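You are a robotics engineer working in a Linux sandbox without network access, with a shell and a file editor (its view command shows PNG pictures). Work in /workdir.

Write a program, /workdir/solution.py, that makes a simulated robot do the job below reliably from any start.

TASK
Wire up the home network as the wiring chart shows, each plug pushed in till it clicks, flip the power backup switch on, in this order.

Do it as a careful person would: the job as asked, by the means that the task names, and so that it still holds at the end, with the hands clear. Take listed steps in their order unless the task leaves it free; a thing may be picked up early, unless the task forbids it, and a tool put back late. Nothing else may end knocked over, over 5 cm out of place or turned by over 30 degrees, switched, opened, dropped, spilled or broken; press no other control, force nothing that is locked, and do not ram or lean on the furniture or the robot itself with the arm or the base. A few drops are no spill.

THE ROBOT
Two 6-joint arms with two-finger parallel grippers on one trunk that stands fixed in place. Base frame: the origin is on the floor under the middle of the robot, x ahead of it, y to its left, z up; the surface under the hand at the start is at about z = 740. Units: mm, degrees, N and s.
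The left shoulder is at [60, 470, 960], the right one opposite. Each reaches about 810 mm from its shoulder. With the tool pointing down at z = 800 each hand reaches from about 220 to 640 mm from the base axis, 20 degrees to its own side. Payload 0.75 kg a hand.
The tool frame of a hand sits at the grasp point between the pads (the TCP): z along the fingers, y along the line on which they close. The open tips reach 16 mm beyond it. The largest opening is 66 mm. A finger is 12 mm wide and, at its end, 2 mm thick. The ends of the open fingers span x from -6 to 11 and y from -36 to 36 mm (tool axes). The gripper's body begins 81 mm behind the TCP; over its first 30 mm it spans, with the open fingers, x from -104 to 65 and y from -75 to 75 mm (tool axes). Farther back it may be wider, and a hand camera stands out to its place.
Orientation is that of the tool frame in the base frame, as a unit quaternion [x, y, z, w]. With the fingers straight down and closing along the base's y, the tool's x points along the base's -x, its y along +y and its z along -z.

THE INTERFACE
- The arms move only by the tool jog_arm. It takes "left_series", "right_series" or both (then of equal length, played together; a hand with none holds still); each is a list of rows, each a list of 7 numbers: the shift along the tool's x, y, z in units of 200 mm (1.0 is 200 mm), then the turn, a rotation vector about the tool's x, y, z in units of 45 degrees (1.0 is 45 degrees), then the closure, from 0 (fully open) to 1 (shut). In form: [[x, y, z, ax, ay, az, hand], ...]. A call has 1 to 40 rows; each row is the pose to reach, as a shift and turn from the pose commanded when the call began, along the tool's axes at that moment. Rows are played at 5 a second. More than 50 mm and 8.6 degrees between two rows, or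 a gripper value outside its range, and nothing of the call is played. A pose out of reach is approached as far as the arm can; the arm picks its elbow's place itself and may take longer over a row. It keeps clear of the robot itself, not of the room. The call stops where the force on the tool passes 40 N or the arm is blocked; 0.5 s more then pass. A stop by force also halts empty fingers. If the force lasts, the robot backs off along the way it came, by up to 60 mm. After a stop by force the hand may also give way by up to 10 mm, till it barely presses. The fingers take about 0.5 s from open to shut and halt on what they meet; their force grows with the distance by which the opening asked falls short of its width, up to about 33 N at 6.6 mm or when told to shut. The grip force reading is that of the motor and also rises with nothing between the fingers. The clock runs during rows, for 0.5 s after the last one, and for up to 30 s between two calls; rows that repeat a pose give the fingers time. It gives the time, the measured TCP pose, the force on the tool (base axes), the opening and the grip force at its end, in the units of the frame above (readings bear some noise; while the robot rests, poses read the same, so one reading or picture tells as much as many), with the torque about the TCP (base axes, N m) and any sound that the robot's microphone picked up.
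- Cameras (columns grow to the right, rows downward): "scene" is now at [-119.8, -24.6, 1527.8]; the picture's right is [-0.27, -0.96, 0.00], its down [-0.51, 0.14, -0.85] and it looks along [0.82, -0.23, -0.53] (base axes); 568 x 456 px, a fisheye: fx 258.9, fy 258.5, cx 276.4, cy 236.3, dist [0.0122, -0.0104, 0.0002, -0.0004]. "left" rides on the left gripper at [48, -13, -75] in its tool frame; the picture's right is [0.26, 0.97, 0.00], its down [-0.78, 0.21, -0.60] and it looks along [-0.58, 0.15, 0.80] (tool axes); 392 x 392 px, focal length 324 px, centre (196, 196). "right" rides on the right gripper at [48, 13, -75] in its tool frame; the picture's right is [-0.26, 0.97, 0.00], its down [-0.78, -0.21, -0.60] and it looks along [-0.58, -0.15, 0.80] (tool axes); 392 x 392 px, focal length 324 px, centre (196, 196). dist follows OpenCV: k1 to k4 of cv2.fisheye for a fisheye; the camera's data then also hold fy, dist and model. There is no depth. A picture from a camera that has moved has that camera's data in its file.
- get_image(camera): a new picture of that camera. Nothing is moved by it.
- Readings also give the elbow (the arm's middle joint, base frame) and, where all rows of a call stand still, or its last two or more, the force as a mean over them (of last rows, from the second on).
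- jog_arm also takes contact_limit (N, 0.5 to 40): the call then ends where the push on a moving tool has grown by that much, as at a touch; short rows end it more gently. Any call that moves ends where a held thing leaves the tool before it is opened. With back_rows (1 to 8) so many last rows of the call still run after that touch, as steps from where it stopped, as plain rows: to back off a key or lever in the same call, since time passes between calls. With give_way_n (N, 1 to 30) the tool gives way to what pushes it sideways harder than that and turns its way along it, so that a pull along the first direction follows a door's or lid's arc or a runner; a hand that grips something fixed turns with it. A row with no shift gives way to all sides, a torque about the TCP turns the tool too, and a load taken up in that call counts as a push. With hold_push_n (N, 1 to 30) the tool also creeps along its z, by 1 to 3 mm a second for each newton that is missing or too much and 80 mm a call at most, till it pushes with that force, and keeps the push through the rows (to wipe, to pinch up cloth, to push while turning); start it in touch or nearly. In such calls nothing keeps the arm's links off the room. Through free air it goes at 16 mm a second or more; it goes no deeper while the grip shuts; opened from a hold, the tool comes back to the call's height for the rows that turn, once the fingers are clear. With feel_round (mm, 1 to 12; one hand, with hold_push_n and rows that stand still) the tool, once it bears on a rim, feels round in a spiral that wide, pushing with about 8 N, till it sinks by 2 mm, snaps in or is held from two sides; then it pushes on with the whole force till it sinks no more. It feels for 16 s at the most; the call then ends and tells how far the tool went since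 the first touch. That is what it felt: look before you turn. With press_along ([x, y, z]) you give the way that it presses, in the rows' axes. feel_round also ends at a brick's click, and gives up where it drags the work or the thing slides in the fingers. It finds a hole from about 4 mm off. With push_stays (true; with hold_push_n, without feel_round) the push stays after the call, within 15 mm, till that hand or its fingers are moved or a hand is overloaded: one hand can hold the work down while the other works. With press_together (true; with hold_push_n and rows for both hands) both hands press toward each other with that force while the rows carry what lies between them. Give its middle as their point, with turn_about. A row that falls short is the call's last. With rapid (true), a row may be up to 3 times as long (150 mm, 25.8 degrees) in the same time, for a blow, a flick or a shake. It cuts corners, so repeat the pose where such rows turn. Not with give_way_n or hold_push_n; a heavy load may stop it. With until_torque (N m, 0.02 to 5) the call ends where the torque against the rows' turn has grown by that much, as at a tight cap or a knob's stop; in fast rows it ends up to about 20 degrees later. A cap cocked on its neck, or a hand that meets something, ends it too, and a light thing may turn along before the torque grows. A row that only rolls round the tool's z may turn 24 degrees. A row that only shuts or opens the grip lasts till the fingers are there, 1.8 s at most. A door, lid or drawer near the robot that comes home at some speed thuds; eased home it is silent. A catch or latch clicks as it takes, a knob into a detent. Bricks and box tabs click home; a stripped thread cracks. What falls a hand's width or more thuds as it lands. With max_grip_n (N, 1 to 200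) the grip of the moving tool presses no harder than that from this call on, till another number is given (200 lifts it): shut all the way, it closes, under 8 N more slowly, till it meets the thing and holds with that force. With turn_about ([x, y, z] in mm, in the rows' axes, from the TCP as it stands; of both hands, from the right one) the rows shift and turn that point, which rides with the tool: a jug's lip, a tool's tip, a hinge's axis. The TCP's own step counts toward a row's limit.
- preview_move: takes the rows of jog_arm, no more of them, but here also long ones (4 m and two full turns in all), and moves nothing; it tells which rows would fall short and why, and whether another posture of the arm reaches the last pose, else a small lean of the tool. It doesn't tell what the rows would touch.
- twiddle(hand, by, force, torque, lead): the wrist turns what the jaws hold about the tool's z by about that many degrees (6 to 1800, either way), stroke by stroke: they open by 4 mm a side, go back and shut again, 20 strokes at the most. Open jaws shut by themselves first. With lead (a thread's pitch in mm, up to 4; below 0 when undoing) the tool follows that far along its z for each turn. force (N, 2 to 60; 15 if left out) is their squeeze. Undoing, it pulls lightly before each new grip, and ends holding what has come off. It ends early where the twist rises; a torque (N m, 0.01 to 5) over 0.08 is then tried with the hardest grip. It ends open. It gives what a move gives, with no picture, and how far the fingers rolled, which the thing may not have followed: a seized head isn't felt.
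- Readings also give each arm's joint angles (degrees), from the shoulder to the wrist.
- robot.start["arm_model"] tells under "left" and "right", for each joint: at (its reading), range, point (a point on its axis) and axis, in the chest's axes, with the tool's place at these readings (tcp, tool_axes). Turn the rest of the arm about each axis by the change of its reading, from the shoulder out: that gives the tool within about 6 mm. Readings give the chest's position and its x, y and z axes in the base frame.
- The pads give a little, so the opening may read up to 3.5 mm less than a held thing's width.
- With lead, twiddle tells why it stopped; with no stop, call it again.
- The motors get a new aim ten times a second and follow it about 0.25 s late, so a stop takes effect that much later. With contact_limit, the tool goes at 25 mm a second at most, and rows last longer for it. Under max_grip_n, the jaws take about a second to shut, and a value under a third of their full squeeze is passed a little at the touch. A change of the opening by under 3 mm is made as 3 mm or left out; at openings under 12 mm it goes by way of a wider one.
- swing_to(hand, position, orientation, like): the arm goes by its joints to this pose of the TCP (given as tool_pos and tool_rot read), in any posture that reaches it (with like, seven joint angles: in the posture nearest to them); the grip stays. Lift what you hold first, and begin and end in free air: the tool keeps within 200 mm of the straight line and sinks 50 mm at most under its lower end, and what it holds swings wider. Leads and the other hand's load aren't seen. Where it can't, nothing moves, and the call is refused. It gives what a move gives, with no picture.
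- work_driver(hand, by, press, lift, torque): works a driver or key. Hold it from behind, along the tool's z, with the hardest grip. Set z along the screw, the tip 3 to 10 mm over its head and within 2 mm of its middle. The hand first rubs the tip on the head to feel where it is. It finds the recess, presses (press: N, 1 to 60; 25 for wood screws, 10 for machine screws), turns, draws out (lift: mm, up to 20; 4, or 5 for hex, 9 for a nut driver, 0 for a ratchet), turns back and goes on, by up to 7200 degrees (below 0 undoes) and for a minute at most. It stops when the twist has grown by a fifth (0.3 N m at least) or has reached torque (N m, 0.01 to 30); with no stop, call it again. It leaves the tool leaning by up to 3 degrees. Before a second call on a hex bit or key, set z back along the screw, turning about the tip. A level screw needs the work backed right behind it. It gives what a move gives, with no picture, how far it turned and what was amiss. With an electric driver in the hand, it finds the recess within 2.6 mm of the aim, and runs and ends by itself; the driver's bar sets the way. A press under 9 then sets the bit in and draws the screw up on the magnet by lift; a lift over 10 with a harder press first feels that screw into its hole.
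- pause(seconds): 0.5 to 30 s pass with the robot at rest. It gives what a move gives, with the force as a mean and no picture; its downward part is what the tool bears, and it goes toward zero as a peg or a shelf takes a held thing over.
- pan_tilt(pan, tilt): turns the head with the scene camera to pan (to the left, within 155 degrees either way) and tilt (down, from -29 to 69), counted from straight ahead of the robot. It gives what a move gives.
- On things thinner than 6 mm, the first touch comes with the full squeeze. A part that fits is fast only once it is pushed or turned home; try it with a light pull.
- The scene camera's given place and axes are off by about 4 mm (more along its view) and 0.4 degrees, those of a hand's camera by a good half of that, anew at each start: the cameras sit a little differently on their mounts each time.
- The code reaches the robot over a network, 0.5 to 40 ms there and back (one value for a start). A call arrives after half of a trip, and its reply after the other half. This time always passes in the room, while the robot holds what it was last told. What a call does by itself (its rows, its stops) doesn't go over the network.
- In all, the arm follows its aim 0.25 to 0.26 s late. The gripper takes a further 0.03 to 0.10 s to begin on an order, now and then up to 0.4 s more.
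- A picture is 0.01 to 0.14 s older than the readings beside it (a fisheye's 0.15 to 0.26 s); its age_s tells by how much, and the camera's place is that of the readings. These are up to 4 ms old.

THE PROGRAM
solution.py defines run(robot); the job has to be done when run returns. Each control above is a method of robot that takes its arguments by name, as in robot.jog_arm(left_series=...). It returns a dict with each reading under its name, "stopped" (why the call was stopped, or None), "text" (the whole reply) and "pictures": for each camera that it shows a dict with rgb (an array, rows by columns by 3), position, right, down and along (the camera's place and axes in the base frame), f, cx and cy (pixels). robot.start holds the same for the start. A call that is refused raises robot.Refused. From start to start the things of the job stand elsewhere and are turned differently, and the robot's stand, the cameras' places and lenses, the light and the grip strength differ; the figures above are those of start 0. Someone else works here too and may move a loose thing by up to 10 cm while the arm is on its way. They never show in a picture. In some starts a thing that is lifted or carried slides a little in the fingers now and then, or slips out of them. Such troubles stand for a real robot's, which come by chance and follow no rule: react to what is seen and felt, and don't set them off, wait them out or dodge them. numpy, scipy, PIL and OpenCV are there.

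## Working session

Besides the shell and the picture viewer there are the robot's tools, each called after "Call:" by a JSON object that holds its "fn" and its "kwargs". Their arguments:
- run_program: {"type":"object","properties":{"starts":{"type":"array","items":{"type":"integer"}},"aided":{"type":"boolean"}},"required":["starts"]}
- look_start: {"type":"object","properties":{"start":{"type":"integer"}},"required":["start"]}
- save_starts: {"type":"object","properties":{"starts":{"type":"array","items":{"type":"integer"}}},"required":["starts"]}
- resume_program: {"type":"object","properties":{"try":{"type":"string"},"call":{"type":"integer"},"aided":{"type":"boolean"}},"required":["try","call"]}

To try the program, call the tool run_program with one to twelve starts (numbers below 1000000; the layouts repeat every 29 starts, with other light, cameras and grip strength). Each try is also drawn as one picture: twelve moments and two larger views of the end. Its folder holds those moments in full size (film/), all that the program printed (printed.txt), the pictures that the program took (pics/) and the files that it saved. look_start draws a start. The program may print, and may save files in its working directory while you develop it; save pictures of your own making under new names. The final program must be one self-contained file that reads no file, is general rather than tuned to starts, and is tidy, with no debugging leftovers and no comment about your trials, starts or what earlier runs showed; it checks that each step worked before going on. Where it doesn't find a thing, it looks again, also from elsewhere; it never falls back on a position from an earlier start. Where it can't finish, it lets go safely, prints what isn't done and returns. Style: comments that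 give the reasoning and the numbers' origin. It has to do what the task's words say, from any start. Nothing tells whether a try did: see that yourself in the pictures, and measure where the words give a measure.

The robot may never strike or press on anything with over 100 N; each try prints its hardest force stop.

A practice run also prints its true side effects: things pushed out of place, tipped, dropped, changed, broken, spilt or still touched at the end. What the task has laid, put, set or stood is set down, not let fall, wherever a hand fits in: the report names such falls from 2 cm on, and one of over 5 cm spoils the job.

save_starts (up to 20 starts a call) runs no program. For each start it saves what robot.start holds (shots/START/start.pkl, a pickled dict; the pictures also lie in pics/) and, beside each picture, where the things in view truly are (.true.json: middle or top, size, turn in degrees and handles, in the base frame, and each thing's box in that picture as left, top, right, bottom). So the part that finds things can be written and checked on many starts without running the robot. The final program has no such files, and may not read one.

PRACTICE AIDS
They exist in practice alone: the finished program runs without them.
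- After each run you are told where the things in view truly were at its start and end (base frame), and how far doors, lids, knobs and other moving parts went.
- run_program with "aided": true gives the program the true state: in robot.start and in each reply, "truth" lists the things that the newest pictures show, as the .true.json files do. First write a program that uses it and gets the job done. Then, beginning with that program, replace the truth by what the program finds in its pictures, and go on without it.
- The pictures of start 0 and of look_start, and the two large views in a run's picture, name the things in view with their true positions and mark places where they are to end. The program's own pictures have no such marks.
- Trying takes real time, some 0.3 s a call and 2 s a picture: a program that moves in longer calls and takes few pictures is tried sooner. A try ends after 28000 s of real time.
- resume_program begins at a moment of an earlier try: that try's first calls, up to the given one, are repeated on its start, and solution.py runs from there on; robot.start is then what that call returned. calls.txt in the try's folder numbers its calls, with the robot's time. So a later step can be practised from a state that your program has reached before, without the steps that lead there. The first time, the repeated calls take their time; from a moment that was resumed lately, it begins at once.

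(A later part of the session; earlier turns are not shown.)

```bash
cd /workdir && cat src/p0_head.py src/p1_row.py
```

```text
"""Wire up the home network as its chart shows, then switch the power backup on.

The arms' readings are off by several degrees, while a socket leaves about a millimetre of play.
So the row of devices serves as the measuring rod: every hand picture that shows it tells where
that camera truly is, and from many such pictures each arm learns its own joint offsets.  Plugs
are found by colour, measured again in the fingers, lined up with their sockets and pushed home.

Lengths are in mm, angles in degrees unless said otherwise, poses are 4 x 4 matrices.  All work is
done in the row frame: its origin is on the table under the middle of the router's front, x points
into the sockets, y to the left and z up.
"""
from collections import Counter, namedtuple
from copy import copy
from functools import cache
from itertools import islice, product, takewhile

import cv2
import numpy as np
from scipy.spatial.transform import Rotation

cv2.setNumThreads(1)

# ------------------------------------------------------------------------------------------------
# The things of the job.  Their sizes were measured by triangulation in hand pictures; where the
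# row stands and where the leads lie is found anew in the pictures.
# ------------------------------------------------------------------------------------------------
TABLE_Z = 740.0                 # the table top in the base frame, from the robot's description
BOARD = 18.0                    # thickness of the board that carries the devices
SOCKET_Z = 40.0                 # all sockets are at this height above the table

# Middle, size, grey of case and print, then the print: on top (word, mm behind the front, height,
# width) and on the front (word, y of the socket under it, its kind, height, width).
Device = namedtuple('Device', 'y width depth height grey ink top front')
DEVICES = {
    'modem': Device(280, 100, 90, 45, .80, .10, [('MODEM', 26.5, 13.9, 75.2)],
                    [('LAN', 24, 'net', 8.9, 24.6), ('9V', -24, 'dc', 8.7, 14.7)]),
    'power backup': Device(160, 110, 100, 52, .15, .80,
                           [('POWER', 33.4, 12.6, 65.9), ('BACKUP', 14.2, 12.6, 74.4)],
                           [('9V', 25, 'dc', 8.7, 14.7), ('12V', -25, 'dc', 8.9, 21.6)]),
    'router': Device(0, 180, 110, 45, .85, .10, [('ROUTER', 32.3, 22.8, 137.6)],
                     [('12V', 66, 'dc', 8.9, 21.6), ('WAN', 22, 'net', 8.2, 28.6),
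                      ('LAN 1', -22, 'net', 7.9, 33.7), ('LAN 2', -66, 'net', 7.9, 33.7)]),
    'mini computer': Device(-175, 140, 120, 52, .35, .85,
                            [('MINI', 39.2, 13.6, 37.8), ('COMPUTER', 18.2, 13.4, 108.6)],
                            [('LAN', 44, 'net', 8.9, 24.6), ('USB', 0, 'usb', 8.65, 24.8),
                             ('AUDIO', -44, 'jack', 7.6, 34.5)]),
    'desktop disk': Device(-300, 80, 120, 48, .28, .85,
                           [('DESKTOP', 35.5, 9.35, 61.5), ('DISK', 21.3, 9.3, 30.2)],
                           [('USB', 0, 'usb', 8.65, 24.8)]),
    'desk speaker': Device(-392.5, 75, 80, 100, .28, .85,
                           [('DESK', 25.6, 9.1, 32.5), ('SPEAKER', 12.5, 9.0, 57.4)],
                           [('IN', 0, 'jack', 9.2, 11.2)]),
}
HOLES = {'net': (12.9, 9.1), 'usb': (13.0, 5.5), 'dc': (6.5, 6.5), 'jack': (4.5, 4.5)}
SOCKET_Y = {(name, word): d.y + y for name, d in DEVICES.items() for word, y, *_ in d.front}

# The wiring chart: each lead's colour, its kind of plug and the two sockets that it joins.  It
# sets no order.  A finished lead hangs over the loose ones, which then have to be dragged out and
# may roll over; so on each half of the row the plugs that have an upper side come first.
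CHART = {
    'yellow': ('net', ('modem', 'LAN'), ('router', 'WAN')),
    'black': ('dc', ('power backup', '12V'), ('router', '12V')),
    'orange': ('dc', ('modem', '9V'), ('power backup', '9V')),
    'blue': ('net', ('router', 'LAN 1'), ('mini computer', 'LAN')),
    'purple': ('usb', ('mini computer', 'USB'), ('desktop disk', 'USB')),
    'green': ('jack', ('mini computer', 'AUDIO'), ('desk speaker', 'IN')),
}


class Setback(Exception):
    """A step didn't work; the job goes on from a new look."""


# ------------------------------------------------------------------------------------------------
# Poses and pictures
# ------------------------------------------------------------------------------------------------
FOCAL, PIXELS = 324.2, 392      # the hand cameras
CENTRE = (PIXELS - 1) / 2


def pose(place=(0, 0, 0), axes=np.eye(3)):
    T = np.eye(4)
    T[:3, :3], T[:3, 3] = axes, place
    return T


def turn(x=0.0, y=0.0, z=0.0):
    """The rotation with this rotation vector."""
    return cv2.Rodrigues(np.radians([x, y, z], dtype=float))[0]


def rotation_vector(axes):
    return Rotation.from_matrix(axes).as_rotvec(degrees=True)


def inverse(T):
    return pose(-T[:3, :3].T @ T[:3, 3], T[:3, :3].T)


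def apply(T, points):
    return np.asarray(points, float) @ T[:3, :3].T + T[:3, 3]


def difference(A, B):
    """The shift and the turn that take pose B to pose A, in the axes that both are given in."""
    return np.r_[A[:3, 3] - B[:3, 3], rotation_vector(A[:3, :3] @ B[:3, :3].T)]


def moved(T, step):
    """Pose T shifted by step[:3] and turned about its own origin by step[3:]."""
    return pose(T[:3, 3] + step[:3], turn(*step[3:]) @ T[:3, :3])


def tool_pose(place, yaw=0.0, pitch=0.0):
    """Fingers down and closing along y, then pitched to point forward, then turned about z."""
    return pose(place, turn(z=yaw) @ turn(y=-pitch) @ np.diag([-1.0, 1.0, -1.0]))


def heading(T):
    """The direction in which a plug points, seen from above."""
    return np.degrees(np.arctan2(T[1, 0], T[0, 0]))


def toward(yaw):
    return np.stack([np.cos(np.radians(yaw)), np.sin(np.radians(yaw))], -1)


def wrapped(angle):
    return (angle + 180) % 360 - 180


def project(camera, points):
    """Pixels of points in a hand camera whose axes are right, down and along."""
    q = (np.asarray(points, float) - camera[:3, 3]) @ camera[:3, :3]
    return FOCAL * q[..., :2] / np.maximum(q[..., 2:], 1.0) + CENTRE


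def rays(camera, pixels):
    flat = (np.asarray(pixels, float) - CENTRE) / FOCAL
    return np.concatenate([flat, np.ones_like(flat[..., :1])], -1) @ camera[:3, :3].T


def sample(image, pixels, outside=0.0):
    """Values of an image at a 2-D array of fractional pixels."""
    return cv2.remap(image, np.asarray(pixels, np.float32), None, cv2.INTER_LINEAR,
                     borderMode=cv2.BORDER_CONSTANT, borderValue=(outside,) * 4)


def grey(rgb):
    return cv2.cvtColor(rgb, cv2.COLOR_RGB2GRAY).astype(np.float32) / 255


def fill(mask, pixels, value=1):
    cv2.fillPoly(mask, [np.round(np.clip(pixels, -4000, 4000) * 4).astype(np.int32)], value,
                 shift=2)


def robust_fit(residuals, start, prior, sigma, scales):
    """Gauss-Newton on residuals(x) with outliers damped and x held near the prior.

    There is one round for each of the scales: residuals well over it count as outliers.
    """
    x = np.array(start, float)
    stiffness = np.diag(1 / np.square(sigma))
    for scale in scales:
        error = residuals(x)
        slope = np.column_stack([(residuals(x + d) - error) / .01 for d in .01 * np.eye(len(x))])
        weighted = slope.T / (scale ** 2 + error ** 2)
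        x -= np.linalg.solve(weighted @ slope + stiffness,
                             weighted @ error + stiffness @ (x - prior))
    return x


# ------------------------------------------------------------------------------------------------
# A drawing of the row, to be laid over pictures
# ------------------------------------------------------------------------------------------------
# The bold sans-serif of the labels as pen strokes on a cap height of 100: advance, left and right
# end of the ink, strokes.  A point marked ~ is the control point of a curve.
GLYPHS = {
    'A': (105, 3, 102, '13,-3 52,108|53,108 92,-3|26,33 79,33'),
    'B': (105, 10, 99, '20,0 20,100|20,92 56,92 ~82,92 82,72 ~82,52 56,52 20,52'
                       '|58,52 ~88,52 88,30 ~88,8 58,8 20,8'),
    'C': (105, 6, 101, '89,72 ~82,93 56,93 ~17,93 17,50 ~17,7 56,7 ~81,7 91,30'),
    'D': (105, 10, 99, '20,0 20,100|20,92 48,92 ~88,92 88,50 ~88,8 50,8 20,8'),
    'E': (97, 10, 90, '20,0 20,100|20,92 90,92|20,51 78,51|20,8 90,8'),
    'I': (40, 10, 31, '20,0 20,100'),
    'K': (105, 10, 104, '20,0 20,100|26,42 90,104|50,58 94,-4'),
    'L': (89, 10, 84, '20,0 20,100|20,8 90,8'),
    'M': (121, 10, 111, '19,0 19,100|27,100 60,0 94,100|102,100 102,0'),
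    'N': (105, 10, 95, '19,0 19,100|24,100 82,0|86,0 86,100'),
    'O': (113, 6, 107, '56,93 ~17,93 17,50 ~17,7 56,7 ~96,7 96,50 ~96,93 56,93'),
    'P': (97, 10, 92, '20,0 20,100|20,92 53,92 ~81,92 81,68 ~81,43 54,43 20,43'),
    'R': (105, 10, 102, '20,0 20,100|20,92 58,92 ~85,92 85,69 ~85,46 58,46 20,46|62,46 92,-3'),
    'S': (97, 4, 91, '78,77 ~74,93 49,93 ~19,93 19,73 ~19,58 49,52 ~81,46 81,28 ~81,7 48,7 '
                     '~20,7 15,24'),
    'T': (89, 2, 87, '44,0 44,100|0,92 90,92'),
    'U': (105, 9, 96, '19,100 19,40 ~19,7 52,7 ~86,7 86,40 86,100'),
    'V': (97, 1, 96, '11,103 48,-3 86,103'),
    'W': (137, 0, 137, '10,103 38,-3 68,103 99,-3 127,103'),
    '1': (81, 9, 77, '44,0 44,100|42,95 14,77|5,7 80,7'),
    '2': (81, 5, 75, '16,76 ~19,93 41,93 ~64,93 64,72 ~64,60 42,43 ~20,27 14,7 80,7'),
    '9': (81, 5, 75, '65,62 ~60,41 38,41 ~15,41 15,67 ~15,93 39,93 ~65,93 65,51 ~65,7 39,7 '
                     '~22,7 18,19'),
    ' ': (40, 0, 0, ''),
}
TEXELS = 4                      # per mm; a little finer than the closest picture resolves
Face = namedtuple('Face', 'corner across down texture')


def lettering(word):
    """The ink of a word as a 0/1 image, cut to its extent."""
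    letters = []
    for letter in word:
        advance, left, right, strokes = GLYPHS[letter]
        ink = np.zeros((130, advance), np.uint8)
        for stroke in filter(None, strokes.split('|')):
            line, control = [], None
            for token in stroke.split():
                point = np.array(token.lstrip('~').split(','), float)
                if token[0] == '~':
                    control = point
                elif control is None:
                    line.append(point)
                else:
                    t = np.linspace(0, 1, 9)[1:, None]
                    line.extend((1 - t) ** 2 * line[-1] + 2 * t * (1 - t) * control + t * t * point)
                    control = None
            # Stretching by 1.3 makes the level strokes thinner than the upright ones, as in print.
            line = np.array(line) * [1, -1.3] + [-.5, 129.5]
            cv2.polylines(ink, [np.round(line * 8).astype(np.int32)], False, 1, 20, shift=3)
        ink[:, :left] = ink[:, right:] = 0
        letters.append(ink)
    ink = np.hstack(letters)
    used = np.flatnonzero(ink.any(0))
    return ink[:, used[0]:used[-1] + 1].astype(np.float32)


def paint(texture, ink, y, up, width, height, shade):
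    """Prints ink with its middle y left of the texture's middle and `up` from its lower edge."""
    size = (round(2 * width * TEXELS), round(2 * height * TEXELS))
    ink = cv2.GaussianBlur(np.pad(cv2.resize(ink, size, interpolation=cv2.INTER_AREA), 4), (0, 0), .8)
    scale = np.array([width, height]) * TEXELS / size
    middle = np.array([texture.shape[1] / 2 - y * TEXELS, texture.shape[0] - up * TEXELS]) - .5
    place = np.c_[np.diag(scale), middle - scale * (np.array(ink.shape[::-1]) - 1) / 2]
    texture += (shade - texture) * cv2.warpAffine(ink, place, texture.shape[::-1])


def row_boxes():
    """The board and the devices, each as a list of textured faces."""
    def plain(shade, rows=1, columns=1):
        return np.full((round(rows * TEXELS), round(columns * TEXELS)), shade, np.float32)

    def box(corner, width, depth, height, front, top, side):
        corner = np.array(corner, float)
        deep, across, down = np.diag([depth, -width, -height]).astype(float)
        return [Face(corner, across, down, front), Face(corner + deep, across, -deep, top),
                Face(corner + deep, -deep, down, side), Face(corner + across, deep, down, side)]

    disc = (np.hypot(*np.mgrid[-99.5:100, -99.5:100]) < 100).astype(np.float32)
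    boxes = [box((4.7, 338, BOARD), 776, 110, BOARD, plain(.25), plain(.3), plain(.25))]
    for name, d in DEVICES.items():
        # Light comes from above, so fronts are darker than tops, and sides darker still.
        front, top = plain(.75 * d.grey, d.height, d.width), plain(1.05 * d.grey, d.depth, d.width)
        for word, behind, height, width in d.top:
            paint(top, lettering(word), 0, behind, width, height, d.ink)
        up = SOCKET_Z - BOARD
        for word, y, kind, height, width in d.front:
            paint(front, lettering(word), y, up + 16.3, width, height, .75 * d.ink)
            shape = disc if kind in ('dc', 'jack') else np.ones((8, 8), np.float32)
            paint(front, shape, y, up, *np.add(HOLES[kind], 1.5), .45)      # the light rim
            paint(front, shape, y, up, *HOLES[kind], .12)
        if name == 'desk speaker':
            paint(front, disc, 0, up + 49.6, 50, 50, .08)                   # cone and dust cap
            paint(front, disc, 0, up + 49.6, 15, 15, .2)
        boxes.append(box((0, d.y + d.width / 2, BOARD + d.height), d.width, d.depth, d.height,
                         front, top, plain(.6 * d.grey)))
    return boxes


ROW = row_boxes()


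def draw_row(camera):
    """The row as a hand camera would see it: grey picture and depth (0 beside the row)."""
    size = 2 * PIXELS           # drawn at twice the size against jagged edges
    lens = np.array([[2 * FOCAL, 0, (size - 1) / 2], [0, 2 * FOCAL, (size - 1) / 2], [0, 0, 1]])
    eye, axes = camera[:3, 3], camera[:3, :3]
    picture = np.full((size, size), .5, np.float32)
    number = np.zeros((size, size), np.uint8)
    planes = [np.zeros(3)]
    far_first = sorted(ROW[1:], key=lambda b: -abs((b[0].corner + b[0].across / 2 - eye)[1]))
    for corner, across, down, texture in sum(ROW[:1] + far_first, []):
        normal = np.cross(down, across)
        if normal @ (eye - corner) <= 0:
            continue
        quad = (corner + np.array([0 * down, across, across + down, down]) - eye) @ axes
        ahead = []              # the outline, cut off 10 mm in front of the lens
        for a, b in zip(quad, np.roll(quad, -1, 0)):
            if a[2] > 10:
                ahead.append(a)
            if (a[2] > 10) != (b[2] > 10):
                ahead.append(a + (b - a) * (10 - a[2]) / (b[2] - a[2]))
        if len(ahead) < 3:
            continue
        outline = np.array(ahead) @ lens.T
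        outline = outline[:, :2] / outline[:, 2:]
        x0, y0 = np.clip(outline.min(0).astype(int), 0, size)
        x1, y1 = np.clip(outline.max(0).astype(int) + 2, 0, size)
        if x1 <= x0 or y1 <= y0:
            continue
        u, v = across / texture.shape[1], down / texture.shape[0]
        warp = (np.array([[1, 0, -x0], [0, 1, -y0], [0, 0, 1]]) @ lens @ axes.T
                @ np.c_[u, v, corner - eye + (u + v) / 2])
        shown = cv2.warpPerspective(np.ones(texture.shape, np.uint8), warp, (x1 - x0, y1 - y0),
                                    flags=cv2.INTER_NEAREST) > 0
        if quad[:, 2].min() <= 10:      # what lies behind the lens would come out mirrored
            inside = np.zeros(shown.shape, np.uint8)
            cv2.fillConvexPoly(inside, np.round(outline - [x0, y0]).astype(np.int32), 1)
            shown &= cv2.dilate(inside, None) > 0
        np.copyto(picture[y0:y1, x0:x1], where=shown, src=cv2.warpPerspective(
            texture, warp, (x1 - x0, y1 - y0), borderMode=cv2.BORDER_REPLICATE))
        number[y0:y1, x0:x1][shown] = len(planes)
        planes.append(normal @ axes / (normal @ (corner - eye)))
    nearness = (np.array(planes, np.float32)[number[::2, ::2]] * PIXEL_RAYS).sum(-1)
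    return (cv2.resize(picture, (PIXELS, PIXELS), interpolation=cv2.INTER_AREA),
            np.where(nearness > 0, 1 / np.maximum(nearness, 1e-6), 0))


PIXEL_RAYS = rays(pose(), np.stack(np.mgrid[:PIXELS, :PIXELS][::-1], -1)).astype(np.float32)


# ------------------------------------------------------------------------------------------------
# Where a camera is, judged by the row
# ------------------------------------------------------------------------------------------------
Patch = namedtuple('Patch', 'point pixel scores grain')
Fix = namedtuple('Fix', 'camera information count')


def compare_patches(picture, usable, camera, reach, half):
    """Correlates small patches of the drawing with the picture, up to `reach` pixels around."""
    drawing, depth = draw_row(camera)
    drawing = cv2.GaussianBlur(drawing, (0, 0), 1.0)
    picture = np.pad(cv2.GaussianBlur(picture, (0, 0), .7), reach, mode='edge')
    gx, gy = cv2.Sobel(drawing, -1, 1, 0) / 8, cv2.Sobel(drawing, -1, 0, 1) / 8
    window = (2 * half + 1,) * 2
    xx, xy, yy = (cv2.blur(g, window) for g in (gx * gx, gx * gy, gy * gy))
    good = cv2.erode((usable & (depth > 0)).astype(np.uint8), np.ones(window), borderValue=0) > 0
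    good &= xx + yy > 1e-4      # a plain patch matches anywhere
    patches = []
    for y, x in np.argwhere(good[::half, ::half]) * half:
        scores = cv2.matchTemplate(
            picture[y - half:y + half + 2 * reach + 1, x - half:x + half + 2 * reach + 1],
            drawing[y - half:y + half + 1, x - half:x + half + 1], cv2.TM_CCOEFF_NORMED)
        grain = np.array([[xx[y, x], xy[y, x]], [xy[y, x], yy[y, x]]]) / (xx[y, x] + yy[y, x])
        patches.append(Patch(apply(camera, PIXEL_RAYS[y, x] * depth[y, x]), np.array([x, y]),
                             scores, grain))
    return patches


def best_matches(patches, around, radius, least):
    """Points of the row, their pixels and 2 x 2 weights (an edge tells nothing along itself)."""
    found = []
    for point, pixel, scores, grain in patches:
        reach = len(scores) // 2
        dy, dx = np.ogrid[-reach:reach + 1, -reach:reach + 1]
        off = ((dx - around[0]) ** 2 + (dy - around[1]) ** 2) / radius ** 2
        j, i = np.unravel_index(np.argmax(np.where(off <= 1, scores - .05 * off, -1)), scores.shape)
        if scores[j, i] < least or not (0 < i < 2 * reach and 0 < j < 2 * reach):
            continue
        s = scores[j - 1:j + 2, i - 1:i + 2].astype(float)      # a paraboloid gives the fraction
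        mixed = (s[2, 2] + s[0, 0] - s[0, 2] - s[2, 0]) / 4
        bend = np.array([[s[1, 2] + s[1, 0] - 2 * s[1, 1], mixed],
                         [mixed, s[2, 1] + s[0, 1] - 2 * s[1, 1]]])
        fraction = np.linalg.solve(2e-3 * np.eye(2) - bend,
                                   np.array([s[1, 2] - s[1, 0], s[2, 1] - s[0, 1]]) / 2)
        if np.abs(fraction).max() < 1.5:
            strength, directions = np.linalg.eigh(grain)
            weight = (directions * np.sqrt(np.clip(strength - .08, 0, None))).T
            found.append((point, pixel + [i - reach, j - reach] + fraction,
                          weight * min(1, np.sqrt(.05 / (1.001 - scores[j, i])))))
    return [np.array(column) for column in zip(*found)]


def fit_camera(matches, camera, expected, doubt, scatter):
    """The camera pose that fits the matches, held to the expected one within doubt (mm, deg)."""
    points, pixels, weights = matches
    stiffness = np.diag(1 / np.repeat(doubt, 3) ** 2.0)
    for k in range(10):
        arm = points - camera[:3, 3]
        q = arm @ camera[:3, :3]
        error = np.einsum('nij,nj->ni', weights, project(camera, points) - pixels)
        miss = np.linalg.norm(error, axis=1)
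        # Patches overlap by half, so each bit of the picture is counted four times.
        trust = 1 / np.hypot(1, miss / (scatter * max(1, 8 * .6 ** k))) / scatter / 2
        lens = np.concatenate([np.eye(2) * np.ones((len(q), 1, 1)),
                               -(q[:, :2] / q[:, 2:])[:, :, None]], 2) * FOCAL / q[:, 2:, None]
        by_point = weights @ lens @ camera[:3, :3].T
        slope = np.concatenate([-by_point, np.radians(np.cross(by_point, arm[:, None]))], 2)
        slope = (slope * trust[:, None, None]).reshape(-1, 6)
        information = slope.T @ slope
        pull = slope.T @ (error * trust[:, None]).ravel() + stiffness @ difference(camera, expected)
        camera = moved(camera, -np.linalg.solve(information + stiffness, pull))
    return Fix(camera, information, int((miss < 2 * scatter).sum()))


def locate_camera(rgb, usable, expected, doubt, reach):
    """A Fix of the camera in the row frame, or None where too little of the row is matched."""
    picture = grey(rgb)
    patches = compare_patches(picture, usable, expected, reach, 14 if reach > 20 else 9)
    if len(patches) < 4:
        return None
    # A wrong pose mostly shifts the whole picture, so the patches vote on one common shift.
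    votes = sum(cv2.dilate(np.clip(p.scores - .4, 0, None) ** 2, np.ones((7, 7)))
                * (.05 + np.linalg.eigvalsh(p.grain)[0]) for p in patches)
    shift = np.array(cv2.minMaxLoc(cv2.GaussianBlur(np.float32(votes), (0, 0), 3))[3]) - reach
    matches = best_matches(patches, shift, min(12, reach), .6)
    fix = Fix(expected, None, 0)
    for scatter, reach in [(1.5, 8), (.6, 4), (.3, 0)][0 if reach > 20 else 1:]:
        if not matches or len(matches[0]) < 4:
            return None
        fix = fit_camera(matches, fix.camera, expected, doubt, scatter)
        if reach:
            patches = compare_patches(picture, usable, fix.camera, reach, 8)
            matches = best_matches(patches, (0, 0), reach, .75)
    return fix if fix.count >= max(4, .2 * len(patches)) else None


def find_row(shot):
    """The row's pose in the base frame from a scene picture, and how well it matches (0 to 1).

    The fisheye picture is turned into that of a hand camera aimed at the table; the drawing is
    slid over it, moved to where it fits best, and drawn again from there.
    """
    eye = np.array(shot['position'])
    row = pose((550, 0, TABLE_Z))       # the search begins straight ahead at arm's length
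    along = (row[:3, 3] - eye) / np.linalg.norm(row[:3, 3] - eye)
    right = np.cross(along, [0, 0, 1]) / np.linalg.norm(along[:2])
    camera = pose(eye, np.c_[right, np.cross(along, right), along])
    q = PIXEL_RAYS @ camera[:3, :3].T @ np.c_[shot['right'], shot['down'], shot['along']]
    off_axis = np.hypot(q[..., 0], q[..., 1]) + 1e-9
    angle = np.arctan2(off_axis, q[..., 2])
    angle *= 1 + sum(k * angle ** (2 * n + 2) for n, k in enumerate(shot['dist']))
    picture = sample(grey(shot['rgb']), q[..., :2] * (angle / off_axis)[..., None]
                     * [shot['f'], shot['fy']] + [shot['cx'] - .5, shot['cy'] - .5], .5)
    picture = np.pad(picture, 60, mode='edge')
    for yaw_step in (6, 3, 1.5, .7):
        tries = []
        for yaw in np.arange(-2, 3) * yaw_step:
            trial = row @ pose(axes=turn(z=yaw))
            drawing, depth = draw_row(inverse(trial) @ camera)
            x, y, w, h = cv2.boundingRect((depth > 0).astype(np.uint8))
            x, y = max(x - 4, 0), max(y - 4, 0)
            drawing = cv2.GaussianBlur(drawing, (0, 0), 1.0)[y:y + h + 8, x:x + w + 8]
            _, score, _, at = cv2.minMaxLoc(cv2.matchTemplate(picture, drawing, cv2.TM_CCOEFF_NORMED))
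            middle = apply(trial, (30, -45, 60))
            ray = rays(camera, project(camera, middle) + at - [x + 60, y + 60])
            tries.append((score, pose(eye + ray * (middle - eye)[2] / ray[2] - middle) @ trial))
        score, row = max(tries, key=lambda t: t[0])
    return row, score
```

```bash
cd /workdir && cat src/p2_arm.py
```

```text
# ------------------------------------------------------------------------------------------------
# The arms
# ------------------------------------------------------------------------------------------------
FULL_OPENING = 66.0
TIP_Z, TIP_BACK = 16.3, 7.5     # the fingertips' end and its rear corner, in tool axes
# A finger's outline as its camera sees it (tool x, distance outward from the pad, tool z), fitted
# to pictures at several openings: up the outer edge, the tip's three corners, up the inner edge.
FINGER = np.array([[11.9, 11.6, -5.5], [TIP_BACK, 2.1, TIP_Z], [TIP_BACK, 0, TIP_Z],
                   [-2.0, 0, TIP_Z - .2], [-19.0, 4.7, -30.5]])
# How far each joint trails its command through friction, from fits of command against reading.
# At the shoulder that is 8 mm of tool height, so every reversal has to take up this slack first.
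SLACK = np.array([.13, 1.0, .22, .15, .2, .1])
STIFFNESS = np.array([4.3, 4.5, 5.0, .9, 2.7, .5])   # N m per degree, from pressing on the table
WRIST_REACH = 585               # shoulder to wrist; the arm is straight, and limp, at 606
NEAREST = 200                   # from 175 on, the hand meets the arm's own foot
# The robot keeps its gripper clear of its trunk.  By preview_move, these points of the gripper's
# body have to stay ahead of x = 186 in the base frame; the joints' slack adds 5 mm to that.
TRUNK_X = 191
GRIPPER = [(x, y, z) for x, y in ((45, 0), (0, 75), (0, -75), (-104, 0)) for z in (-81, -111)]


def finger_outline(opening, side):
    return FINGER * [1, side, 1] + [0, side * opening / 2, 0]


class Arm:
    """One arm.  Its poses are true ones, in the row frame, as far as they have been learned."""

    def __init__(self, robot, hand, row):
        self.robot, self.hand = robot, hand
        self.side = 1 if hand == 'left' else -1
        model = robot.start['arm_model'][hand]
        self.moving = [0, 1, 3, 4, 5, 6]        # the third of the seven joints is fixed
        chest = np.array(robot.start['chest position'])
        self.zero = np.array(model['at'])[self.moving]
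        self.limits = np.array(model['range'])[self.moving]
        self.points = np.array(model['point'])[self.moving] + chest
        axes = np.array(model['axis'])[self.moving]
        self.axes = axes / np.linalg.norm(axes, axis=1)[:, None]
        self.zero_pose = pose(np.array(model['tcp']) + chest,
                              Rotation.from_matrix(np.transpose(model['tool_axes'])).as_matrix())
        # The camera in the tool frame, from the robot's description.
        s = self.side
        self.drawn_mount = pose((48, -13 * s, -75), Rotation.from_matrix(np.transpose(
            [[.255 * s, .967, 0], [-.7756, .204 * s, -.5975], [-.5775, .153 * s, .802]])).as_matrix())
        self.finger_mount = self.drawn_mount
        self.mount_known = False
        self.row = row
        self.fixes = []
        self.adopt(np.zeros(15))
        self.lag = np.zeros(6)
        self.closure = 0.0
        self.heard = ''                         # the sounds since someone last emptied this
        self.read(robot.start)

    # ---- kinematics

    def chain(self, angles):
        """Tool poses, joint axes and points on them in the base frame, for rows of joint angles."""
        turns = np.radians(np.atleast_2d(angles) - self.zero)
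        R, t = np.tile(np.eye(3), (len(turns), 1, 1)), np.zeros((len(turns), 3))
        axes, points = [], []
        for axis, point, angle in zip(self.axes, self.points, turns.T[:, :, None, None]):
            axes.append(R @ axis)
            points.append(R @ point + t)
            K = np.cross(np.eye(3), axis)
            R = R @ (np.eye(3) + np.sin(angle) * K + (1 - np.cos(angle)) * K @ K)
            t = points[-1] - R @ point
        T = np.tile(np.eye(4), (len(turns), 1, 1))
        T[:, :3, :3], T[:, :3, 3] = R, t
        return T @ self.zero_pose, np.stack(axes, 1), np.stack(points, 1)

    def joints_for(self, target, angles, free=6):
        """The joint angles nearest to the given ones that put the tool at a base-frame pose.

        If only the first three joints are free, they put it at that pose's place.
        """
        lever = np.repeat([1, 3.5], 3)          # a degree counts as its arc at the 200 mm hand
        for _ in range(25):
            (T,), (axes,), (points,) = self.chain(angles)
            error = (difference(target, T) * lever)[:free]
            if np.abs(error).max() < .02:
                break
            slope = np.c_[np.radians(np.cross(axes, T[:3, 3] - points)), axes] * lever
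            slope = slope[:free, :free]
            step = np.linalg.solve(slope @ slope.T + .002 * np.eye(free), slope @ error)
            angles = angles + np.pad(step, (0, 6 - free)) / max(1, np.abs(step).max() / 20)
        return angles

    def readings_for(self, target, angles, free=6):
        target = inverse(self.frame) @ target
        return self.joints_for(target, angles + self.offsets, free) - self.offsets

    def stretch(self, target):
        """The distance from shoulder to wrist with the tool at the target."""
        return np.linalg.norm(apply(target, (0, 0, -200)) - apply(self.frame, self.points[1]))

    def bearing(self, target):
        """The direction from the shoulder to the wrist, seen from above."""
        way = apply(target, (0, 0, -200)) - apply(self.frame, self.points[1])
        return np.degrees(np.arctan2(way[1], way[0]))

    def yaw(self, target):
        """The hand's heading, counted the way round that the wrist can turn to it."""
        return self.bearing(target) + wrapped(heading(target) + 180 - self.bearing(target))

    def posture(self, target):
        """The joint angles for a pose, of the wrist's two postures the one that is bent forward."""
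        inward = -self.side * self.bearing(target)
        guess = np.array([inward, 0, 80, 0, 95, inward + self.side * self.yaw(target)])
        angles = self.readings_for(target, guess)
        if angles[4] + self.offsets[4] < 0:
            angles[3:] = angles[3] + 180, -angles[4] - 2 * self.offsets[4], angles[5] + 180
        return wrapped(angles)

    def within_limits(self, angles):
        return np.all((angles > self.limits[:, 0] + 4) & (angles < self.limits[:, 1] - 4))

    def reaches(self, target, stretch=WRIST_REACH):
        if not NEAREST < self.stretch(target) < stretch:
            return False
        angles = self.posture(target)
        # The hand's bend from the forearm.  To pitch up beyond the straight wrist, the forearm has
        # to roll round that singular posture, and it needs some degrees to the side for that.
        roll = np.radians(angles[3])
        down, aside = (angles[4] + self.offsets[4]) * np.array([np.cos(roll), abs(np.sin(roll))])
        return ((down > 6 or aside > max(6, -down)) and self.within_limits(angles)
                and apply(self.chain(angles)[0][0], GRIPPER)[:, 0].min() > TRUNK_X)

    def path(self, target, step):
        """Joint angles along the straight line to the target, at most `step` mm apart.

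        Where the wrist would straighten or meet a stop on the way, its joints turn evenly instead.
        """
        start = self.tool
        way = difference(target, start)
        count = int(max(np.linalg.norm(way[:3]) / step, np.linalg.norm(way[3:]) / 4.5)) + 1
        poses = [moved(start, way * share) for share in np.arange(1, count + 1) / count]
        path = [self.angles]
        for T in poses:
            path.append(self.readings_for(T, path[-1]))
        if all(angles[4] + self.offsets[4] > 4 and self.within_limits(angles) for angles in path[1:]):
            return path
        guesses = np.linspace(self.angles, self.posture(target), count + 1)[1:]
        return path[:1] + [self.readings_for(T, guess, 3) for T, guess in zip(poses, guesses)]

    def read(self, reply):
        # The pose is given more finely than the joint angles, so these are worked out from it.
        self.angles = self.joints_for(
            pose(reply[self.hand + '_tool_pos'],
                 Rotation.from_quat(reply[self.hand + '_tool_rot']).as_matrix()),
            np.array(reply[self.hand + '_joint angles'])[self.moving])
        self.opening = reply[self.hand + '_grip_width']
        self.support = reply[self.hand + '_force'][2]

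    @property
    def tool(self):
        return self.frame @ self.chain(self.angles + self.offsets)[0][0]

    @property
    def camera(self):
        return self.tool @ self.mount

    # ---- learning where the hand truly is

    def adopt(self, errors):
        """Takes on six joint offsets, the base's shift and turn, and the camera's turn."""
        self.errors, self.offsets = errors, errors[:6]
        shoulder = pose(self.points[1])
        self.frame = moved(inverse(self.row) @ shoulder, errors[6:12]) @ inverse(shoulder)
        self.mount = pose(axes=turn(*errors[12:])) @ self.finger_mount

    def learn(self, fix):
        """Fits the arm's errors to all camera fixes so far."""
        # Single fixes scatter by 0.4 mm and 0.1 degrees more than their patches account for.
        spread = np.linalg.inv(fix.information + 1e-4 * np.eye(6)) + np.diag(np.repeat([.4, .1], 3) ** 2)
        self.fixes.append((self.angles, fix.camera, np.linalg.cholesky(np.linalg.inv(spread)).T))
        angles, seen, weights = (np.array(column) for column in zip(*self.fixes))

        def residuals(errors):
            self.adopt(errors)
            T = self.frame @ self.chain(angles + self.offsets)[0] @ self.mount
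            miss = np.c_[T[:, :3, 3] - seen[:, :3, 3],
                         rotation_vector(T[:, :3, :3] @ seen[:, :3, :3].transpose(0, 2, 1))]
            return np.einsum('nij,nj->ni', weights, miss).ravel()

        # Expected sizes: the wrist's joints are off the most; the scene camera gave the row's place
        # within about 10 mm and a degree; the table's height is known.
        sigma = [1, 1, 1, 3, 3, 3, 12, 12, 3, .7, .7, 1.2, .3, .3, .3]
        scales = (200, 50, 12, 3, 2) if len(self.fixes) < 12 else (4, 2)
        self.adopt(robust_fit(residuals, self.errors, np.zeros(15), sigma, scales))

    def measure_mount(self, pictures):
        """Finds the camera's place on the hand from the dark fingers in (picture, opening) pairs."""
        along = np.linspace(.08, .92, 16)[:, None]

        def edges(opening, mount):
            """Pixels on the fingers' two long edges and the tip's, with normals pointing out."""
            pixels, normals = [], []
            for side in (-1, 1):
                corners = finger_outline(opening, side)
                for k, shares in ((0, along), (2, along[4:12:2]), (3, along)):
                    line = project(mount, corners[k] + shares * (corners[k + 1] - corners[k]))
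                    way = (line[-1] - line[0]) / np.linalg.norm(line[-1] - line[0])
                    pixels.append(line)
                    normals.append(np.tile([-way[1] * side, way[0] * side], (len(line), 1)))
            return np.vstack(pixels), np.vstack(normals)

        shift = np.zeros(6)
        for reach in (28, 14, 7, 3):            # pixels; a mount 5 mm off shifts the tips by 18
            marks = []
            for rgb, opening in pictures:
                pixels, normals = edges(opening, moved(self.drawn_mount, shift))
                steps = np.arange(-reach - 2, reach + 2.1, .5)
                profile = sample(cv2.GaussianBlur(grey(rgb), (0, 0), .6),
                                 pixels[:, None] + steps[:, None] * normals[:, None], np.nan)
                rise = np.nan_to_num(profile[:, 4:] - profile[:, :-4])
                contrast = np.nan_to_num(rise / (profile[:, :-4] + .1))
                near = np.abs(np.arange(rise.shape[1]) - contrast.argmax(1)[:, None]) <= 3
                weight = np.clip(rise, 0, None) * near + 1e-9
                marks.append((pixels + normals * (weight @ steps[2:-2] / weight.sum(1))[:, None],
                              normals, contrast.max(1) > .5))

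            def residuals(x):
                return np.concatenate([
                    ((edges(opening, moved(self.drawn_mount, x))[0] - at) * normals).sum(1)[clear]
                    for (_, opening), (at, normals, clear) in zip(pictures, marks)])

            shift = robust_fit(residuals, shift, np.zeros(6), [1, 1, 1, .08, .08, .08],
                               (reach / 2, reach / 4, reach / 8))
        self.finger_mount = moved(self.drawn_mount, shift)
        self.mount_known = True
        self.adopt(self.errors)

    def unhidden(self, margin=3):
        """The pixels that the fingers don't cover."""
        covered = np.zeros((PIXELS, PIXELS), np.uint8)
        for side in (-1, 1):
            p = project(self.mount, finger_outline(self.opening, side))
            outer, inner = (b + 900 * (a - b) / np.linalg.norm(a - b)
                            for a, b in ((p[0], p[1]), (p[4], p[3])))
            fill(covered, np.vstack([outer, p[1:4], inner, outer + inner - p[2]]))
        margin = margin if self.mount_known else 20
        return cv2.dilate(covered, np.ones((2 * margin + 1,) * 2)) == 0

    def picture(self):
        return self.call('get_image', camera=self.hand)['pictures'][self.hand]['rgb']

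    def orient(self, rgb, usable):
        """Learns from the row in a picture just taken.  Returns the Fix, or None."""
        practised = len(self.fixes) >= 5
        # Before anything is learned the camera may be off by 6 degrees and 15 mm: 50 pixels.
        doubt, reach = ((1.0, .3), 9) if practised else ((8, 4), 55)
        fix = locate_camera(rgb, usable, self.camera, doubt, reach)
        if fix is not None and fix.count >= (6 if practised else 25):
            self.learn(fix)
        return fix

    # ---- moving

    def call(self, control, **arguments):
        try:
            reply = getattr(self.robot, control)(**arguments)
        except self.robot.Refused as refusal:
            raise Setback(f'the robot refused a call: {refusal}') from refusal
        self.heard += str(reply.get('heard') or '')
        return reply

    def jog(self, rows, **options):
        """Plays rows; tells whether the call ran to its end."""
        reply = self.call('jog_arm', **{self.hand + '_series': rows}, **options)
        self.read(reply)
        if reply['stopped']:                    # a stop sets the command to the reading
            self.lag = np.zeros(6)
        return not reply['stopped']

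    def command(self, angles):
        """Plays rows of commanded joint angles; the command so far is the reading plus the lag."""
        rows = np.vstack([self.angles + self.lag, angles])
        while True:     # a row may be 50 mm and 8.6 degrees long, and turn a joint by 30 degrees
            T = self.chain(rows)[0]
            steps = np.array([difference(after, before) for before, after in zip(T, T[1:])])
            long = np.flatnonzero((np.linalg.norm(steps.reshape(-1, 2, 3), axis=2) > (45, 8)).any(1)
                                  | (np.abs(np.diff(rows, axis=0)).max(1) > 15))
            if not len(long):
                break
            rows = np.insert(rows, long + 1, (rows[long] + rows[long + 1]) / 2, axis=0)
        return all(self.jog([[*step[:3, 3] / 200, *rotation_vector(step[:3, :3]) / 45, self.closure]
                             for step in inverse(T[first]) @ T[first + 1:first + 41]])
                   for first in range(0, len(T) - 1, 40))

    def move(self, target, step=22.0):
        """Goes to the target on a straight line, by at most `step` mm in a row."""
        path, lag, rows = self.path(target, step), self.lag, []
        for before, angles in zip(path, path[1:]):
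            # A joint that is to stay within a few hundredths of a degree is left where it is.
            turns = np.abs(angles - before) > .03 / (len(path) - 1)
            lag = np.where(turns, SLACK * np.sign(angles - before), lag)
            if not rows and np.abs(lag - self.lag).max() > .2:
                rows.append(before + lag)
            rows.append(angles + lag)
        began = self.angles
        if not self.command(rows + rows[-1:]):
            raise Setback(f'the {self.hand} hand was stopped on its way')
        # A joint that has truly moved trails by its whole slack, the others by what is left over.
        turned = (np.abs(self.angles - began) > .3) & (np.abs(lag) == SLACK)
        self.lag = np.where(turned, lag, np.clip(rows[-1] - self.angles, -SLACK, SLACK))
        if np.linalg.norm(difference(target, self.tool)) > 20:      # twice what the slack explains
            raise Setback(f'the {self.hand} hand fell short of its aim')

    def travel(self, target, height=110):
        """Goes up till the TCP is at least that high, across, and down to the target."""
        start, end = (pose((0, 0, max(0, height - T[2, 3]))) @ T for T in (self.tool, target))
        way = [start, end]
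        if abs(self.yaw(end) - self.yaw(start)) > 120:  # the short way round may meet a stop
            way.insert(1, tool_pose((start[:3, 3] + end[:3, 3]) / 2,
                                    (self.yaw(start) + self.yaw(end)) / 2, 10))
        for T in way:
            if np.linalg.norm(difference(T, self.tool)) > 6:
                self.move(T)
        if target[2, 3] < height:
            self.move(target)

    def aim(self, angles):
        """Commands these joint angles as they are, and gives the arm time to get there."""
        done = self.command([(self.angles + self.lag + angles) / 2, angles, angles])
        if done:
            self.lag = angles - self.angles
        return done

    def nudge(self, step):
        """Adds a small shift and turn to the command as it stands, so joints keep their slack."""
        return self.aim(self.readings_for(moved(self.tool, step), self.angles) + self.lag)

    def press(self, target, slack, force, point):
        """Aims at the target while pushing with a force (N) at a point.

        A blocked tool that is merely told to go on pushes sideways half as hard as ahead, because
        the joints differ in stiffness.  So force is asked for as the joint torques that make it.
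        """
        _, (axes,), (points,) = self.chain(self.angles + self.offsets)
        levers = np.cross(axes, apply(inverse(self.frame), point) - points)
        torques = levers @ (self.frame[:3, :3].T @ force) / 1000
        return self.aim(self.readings_for(target, self.angles) + slack + torques / STIFFNESS)

    def grip(self, opening):
        self.closure = 1 - min(1, opening / FULL_OPENING)
        self.jog([[0, 0, 0, 0, 0, 0, self.closure]] * 3)
```

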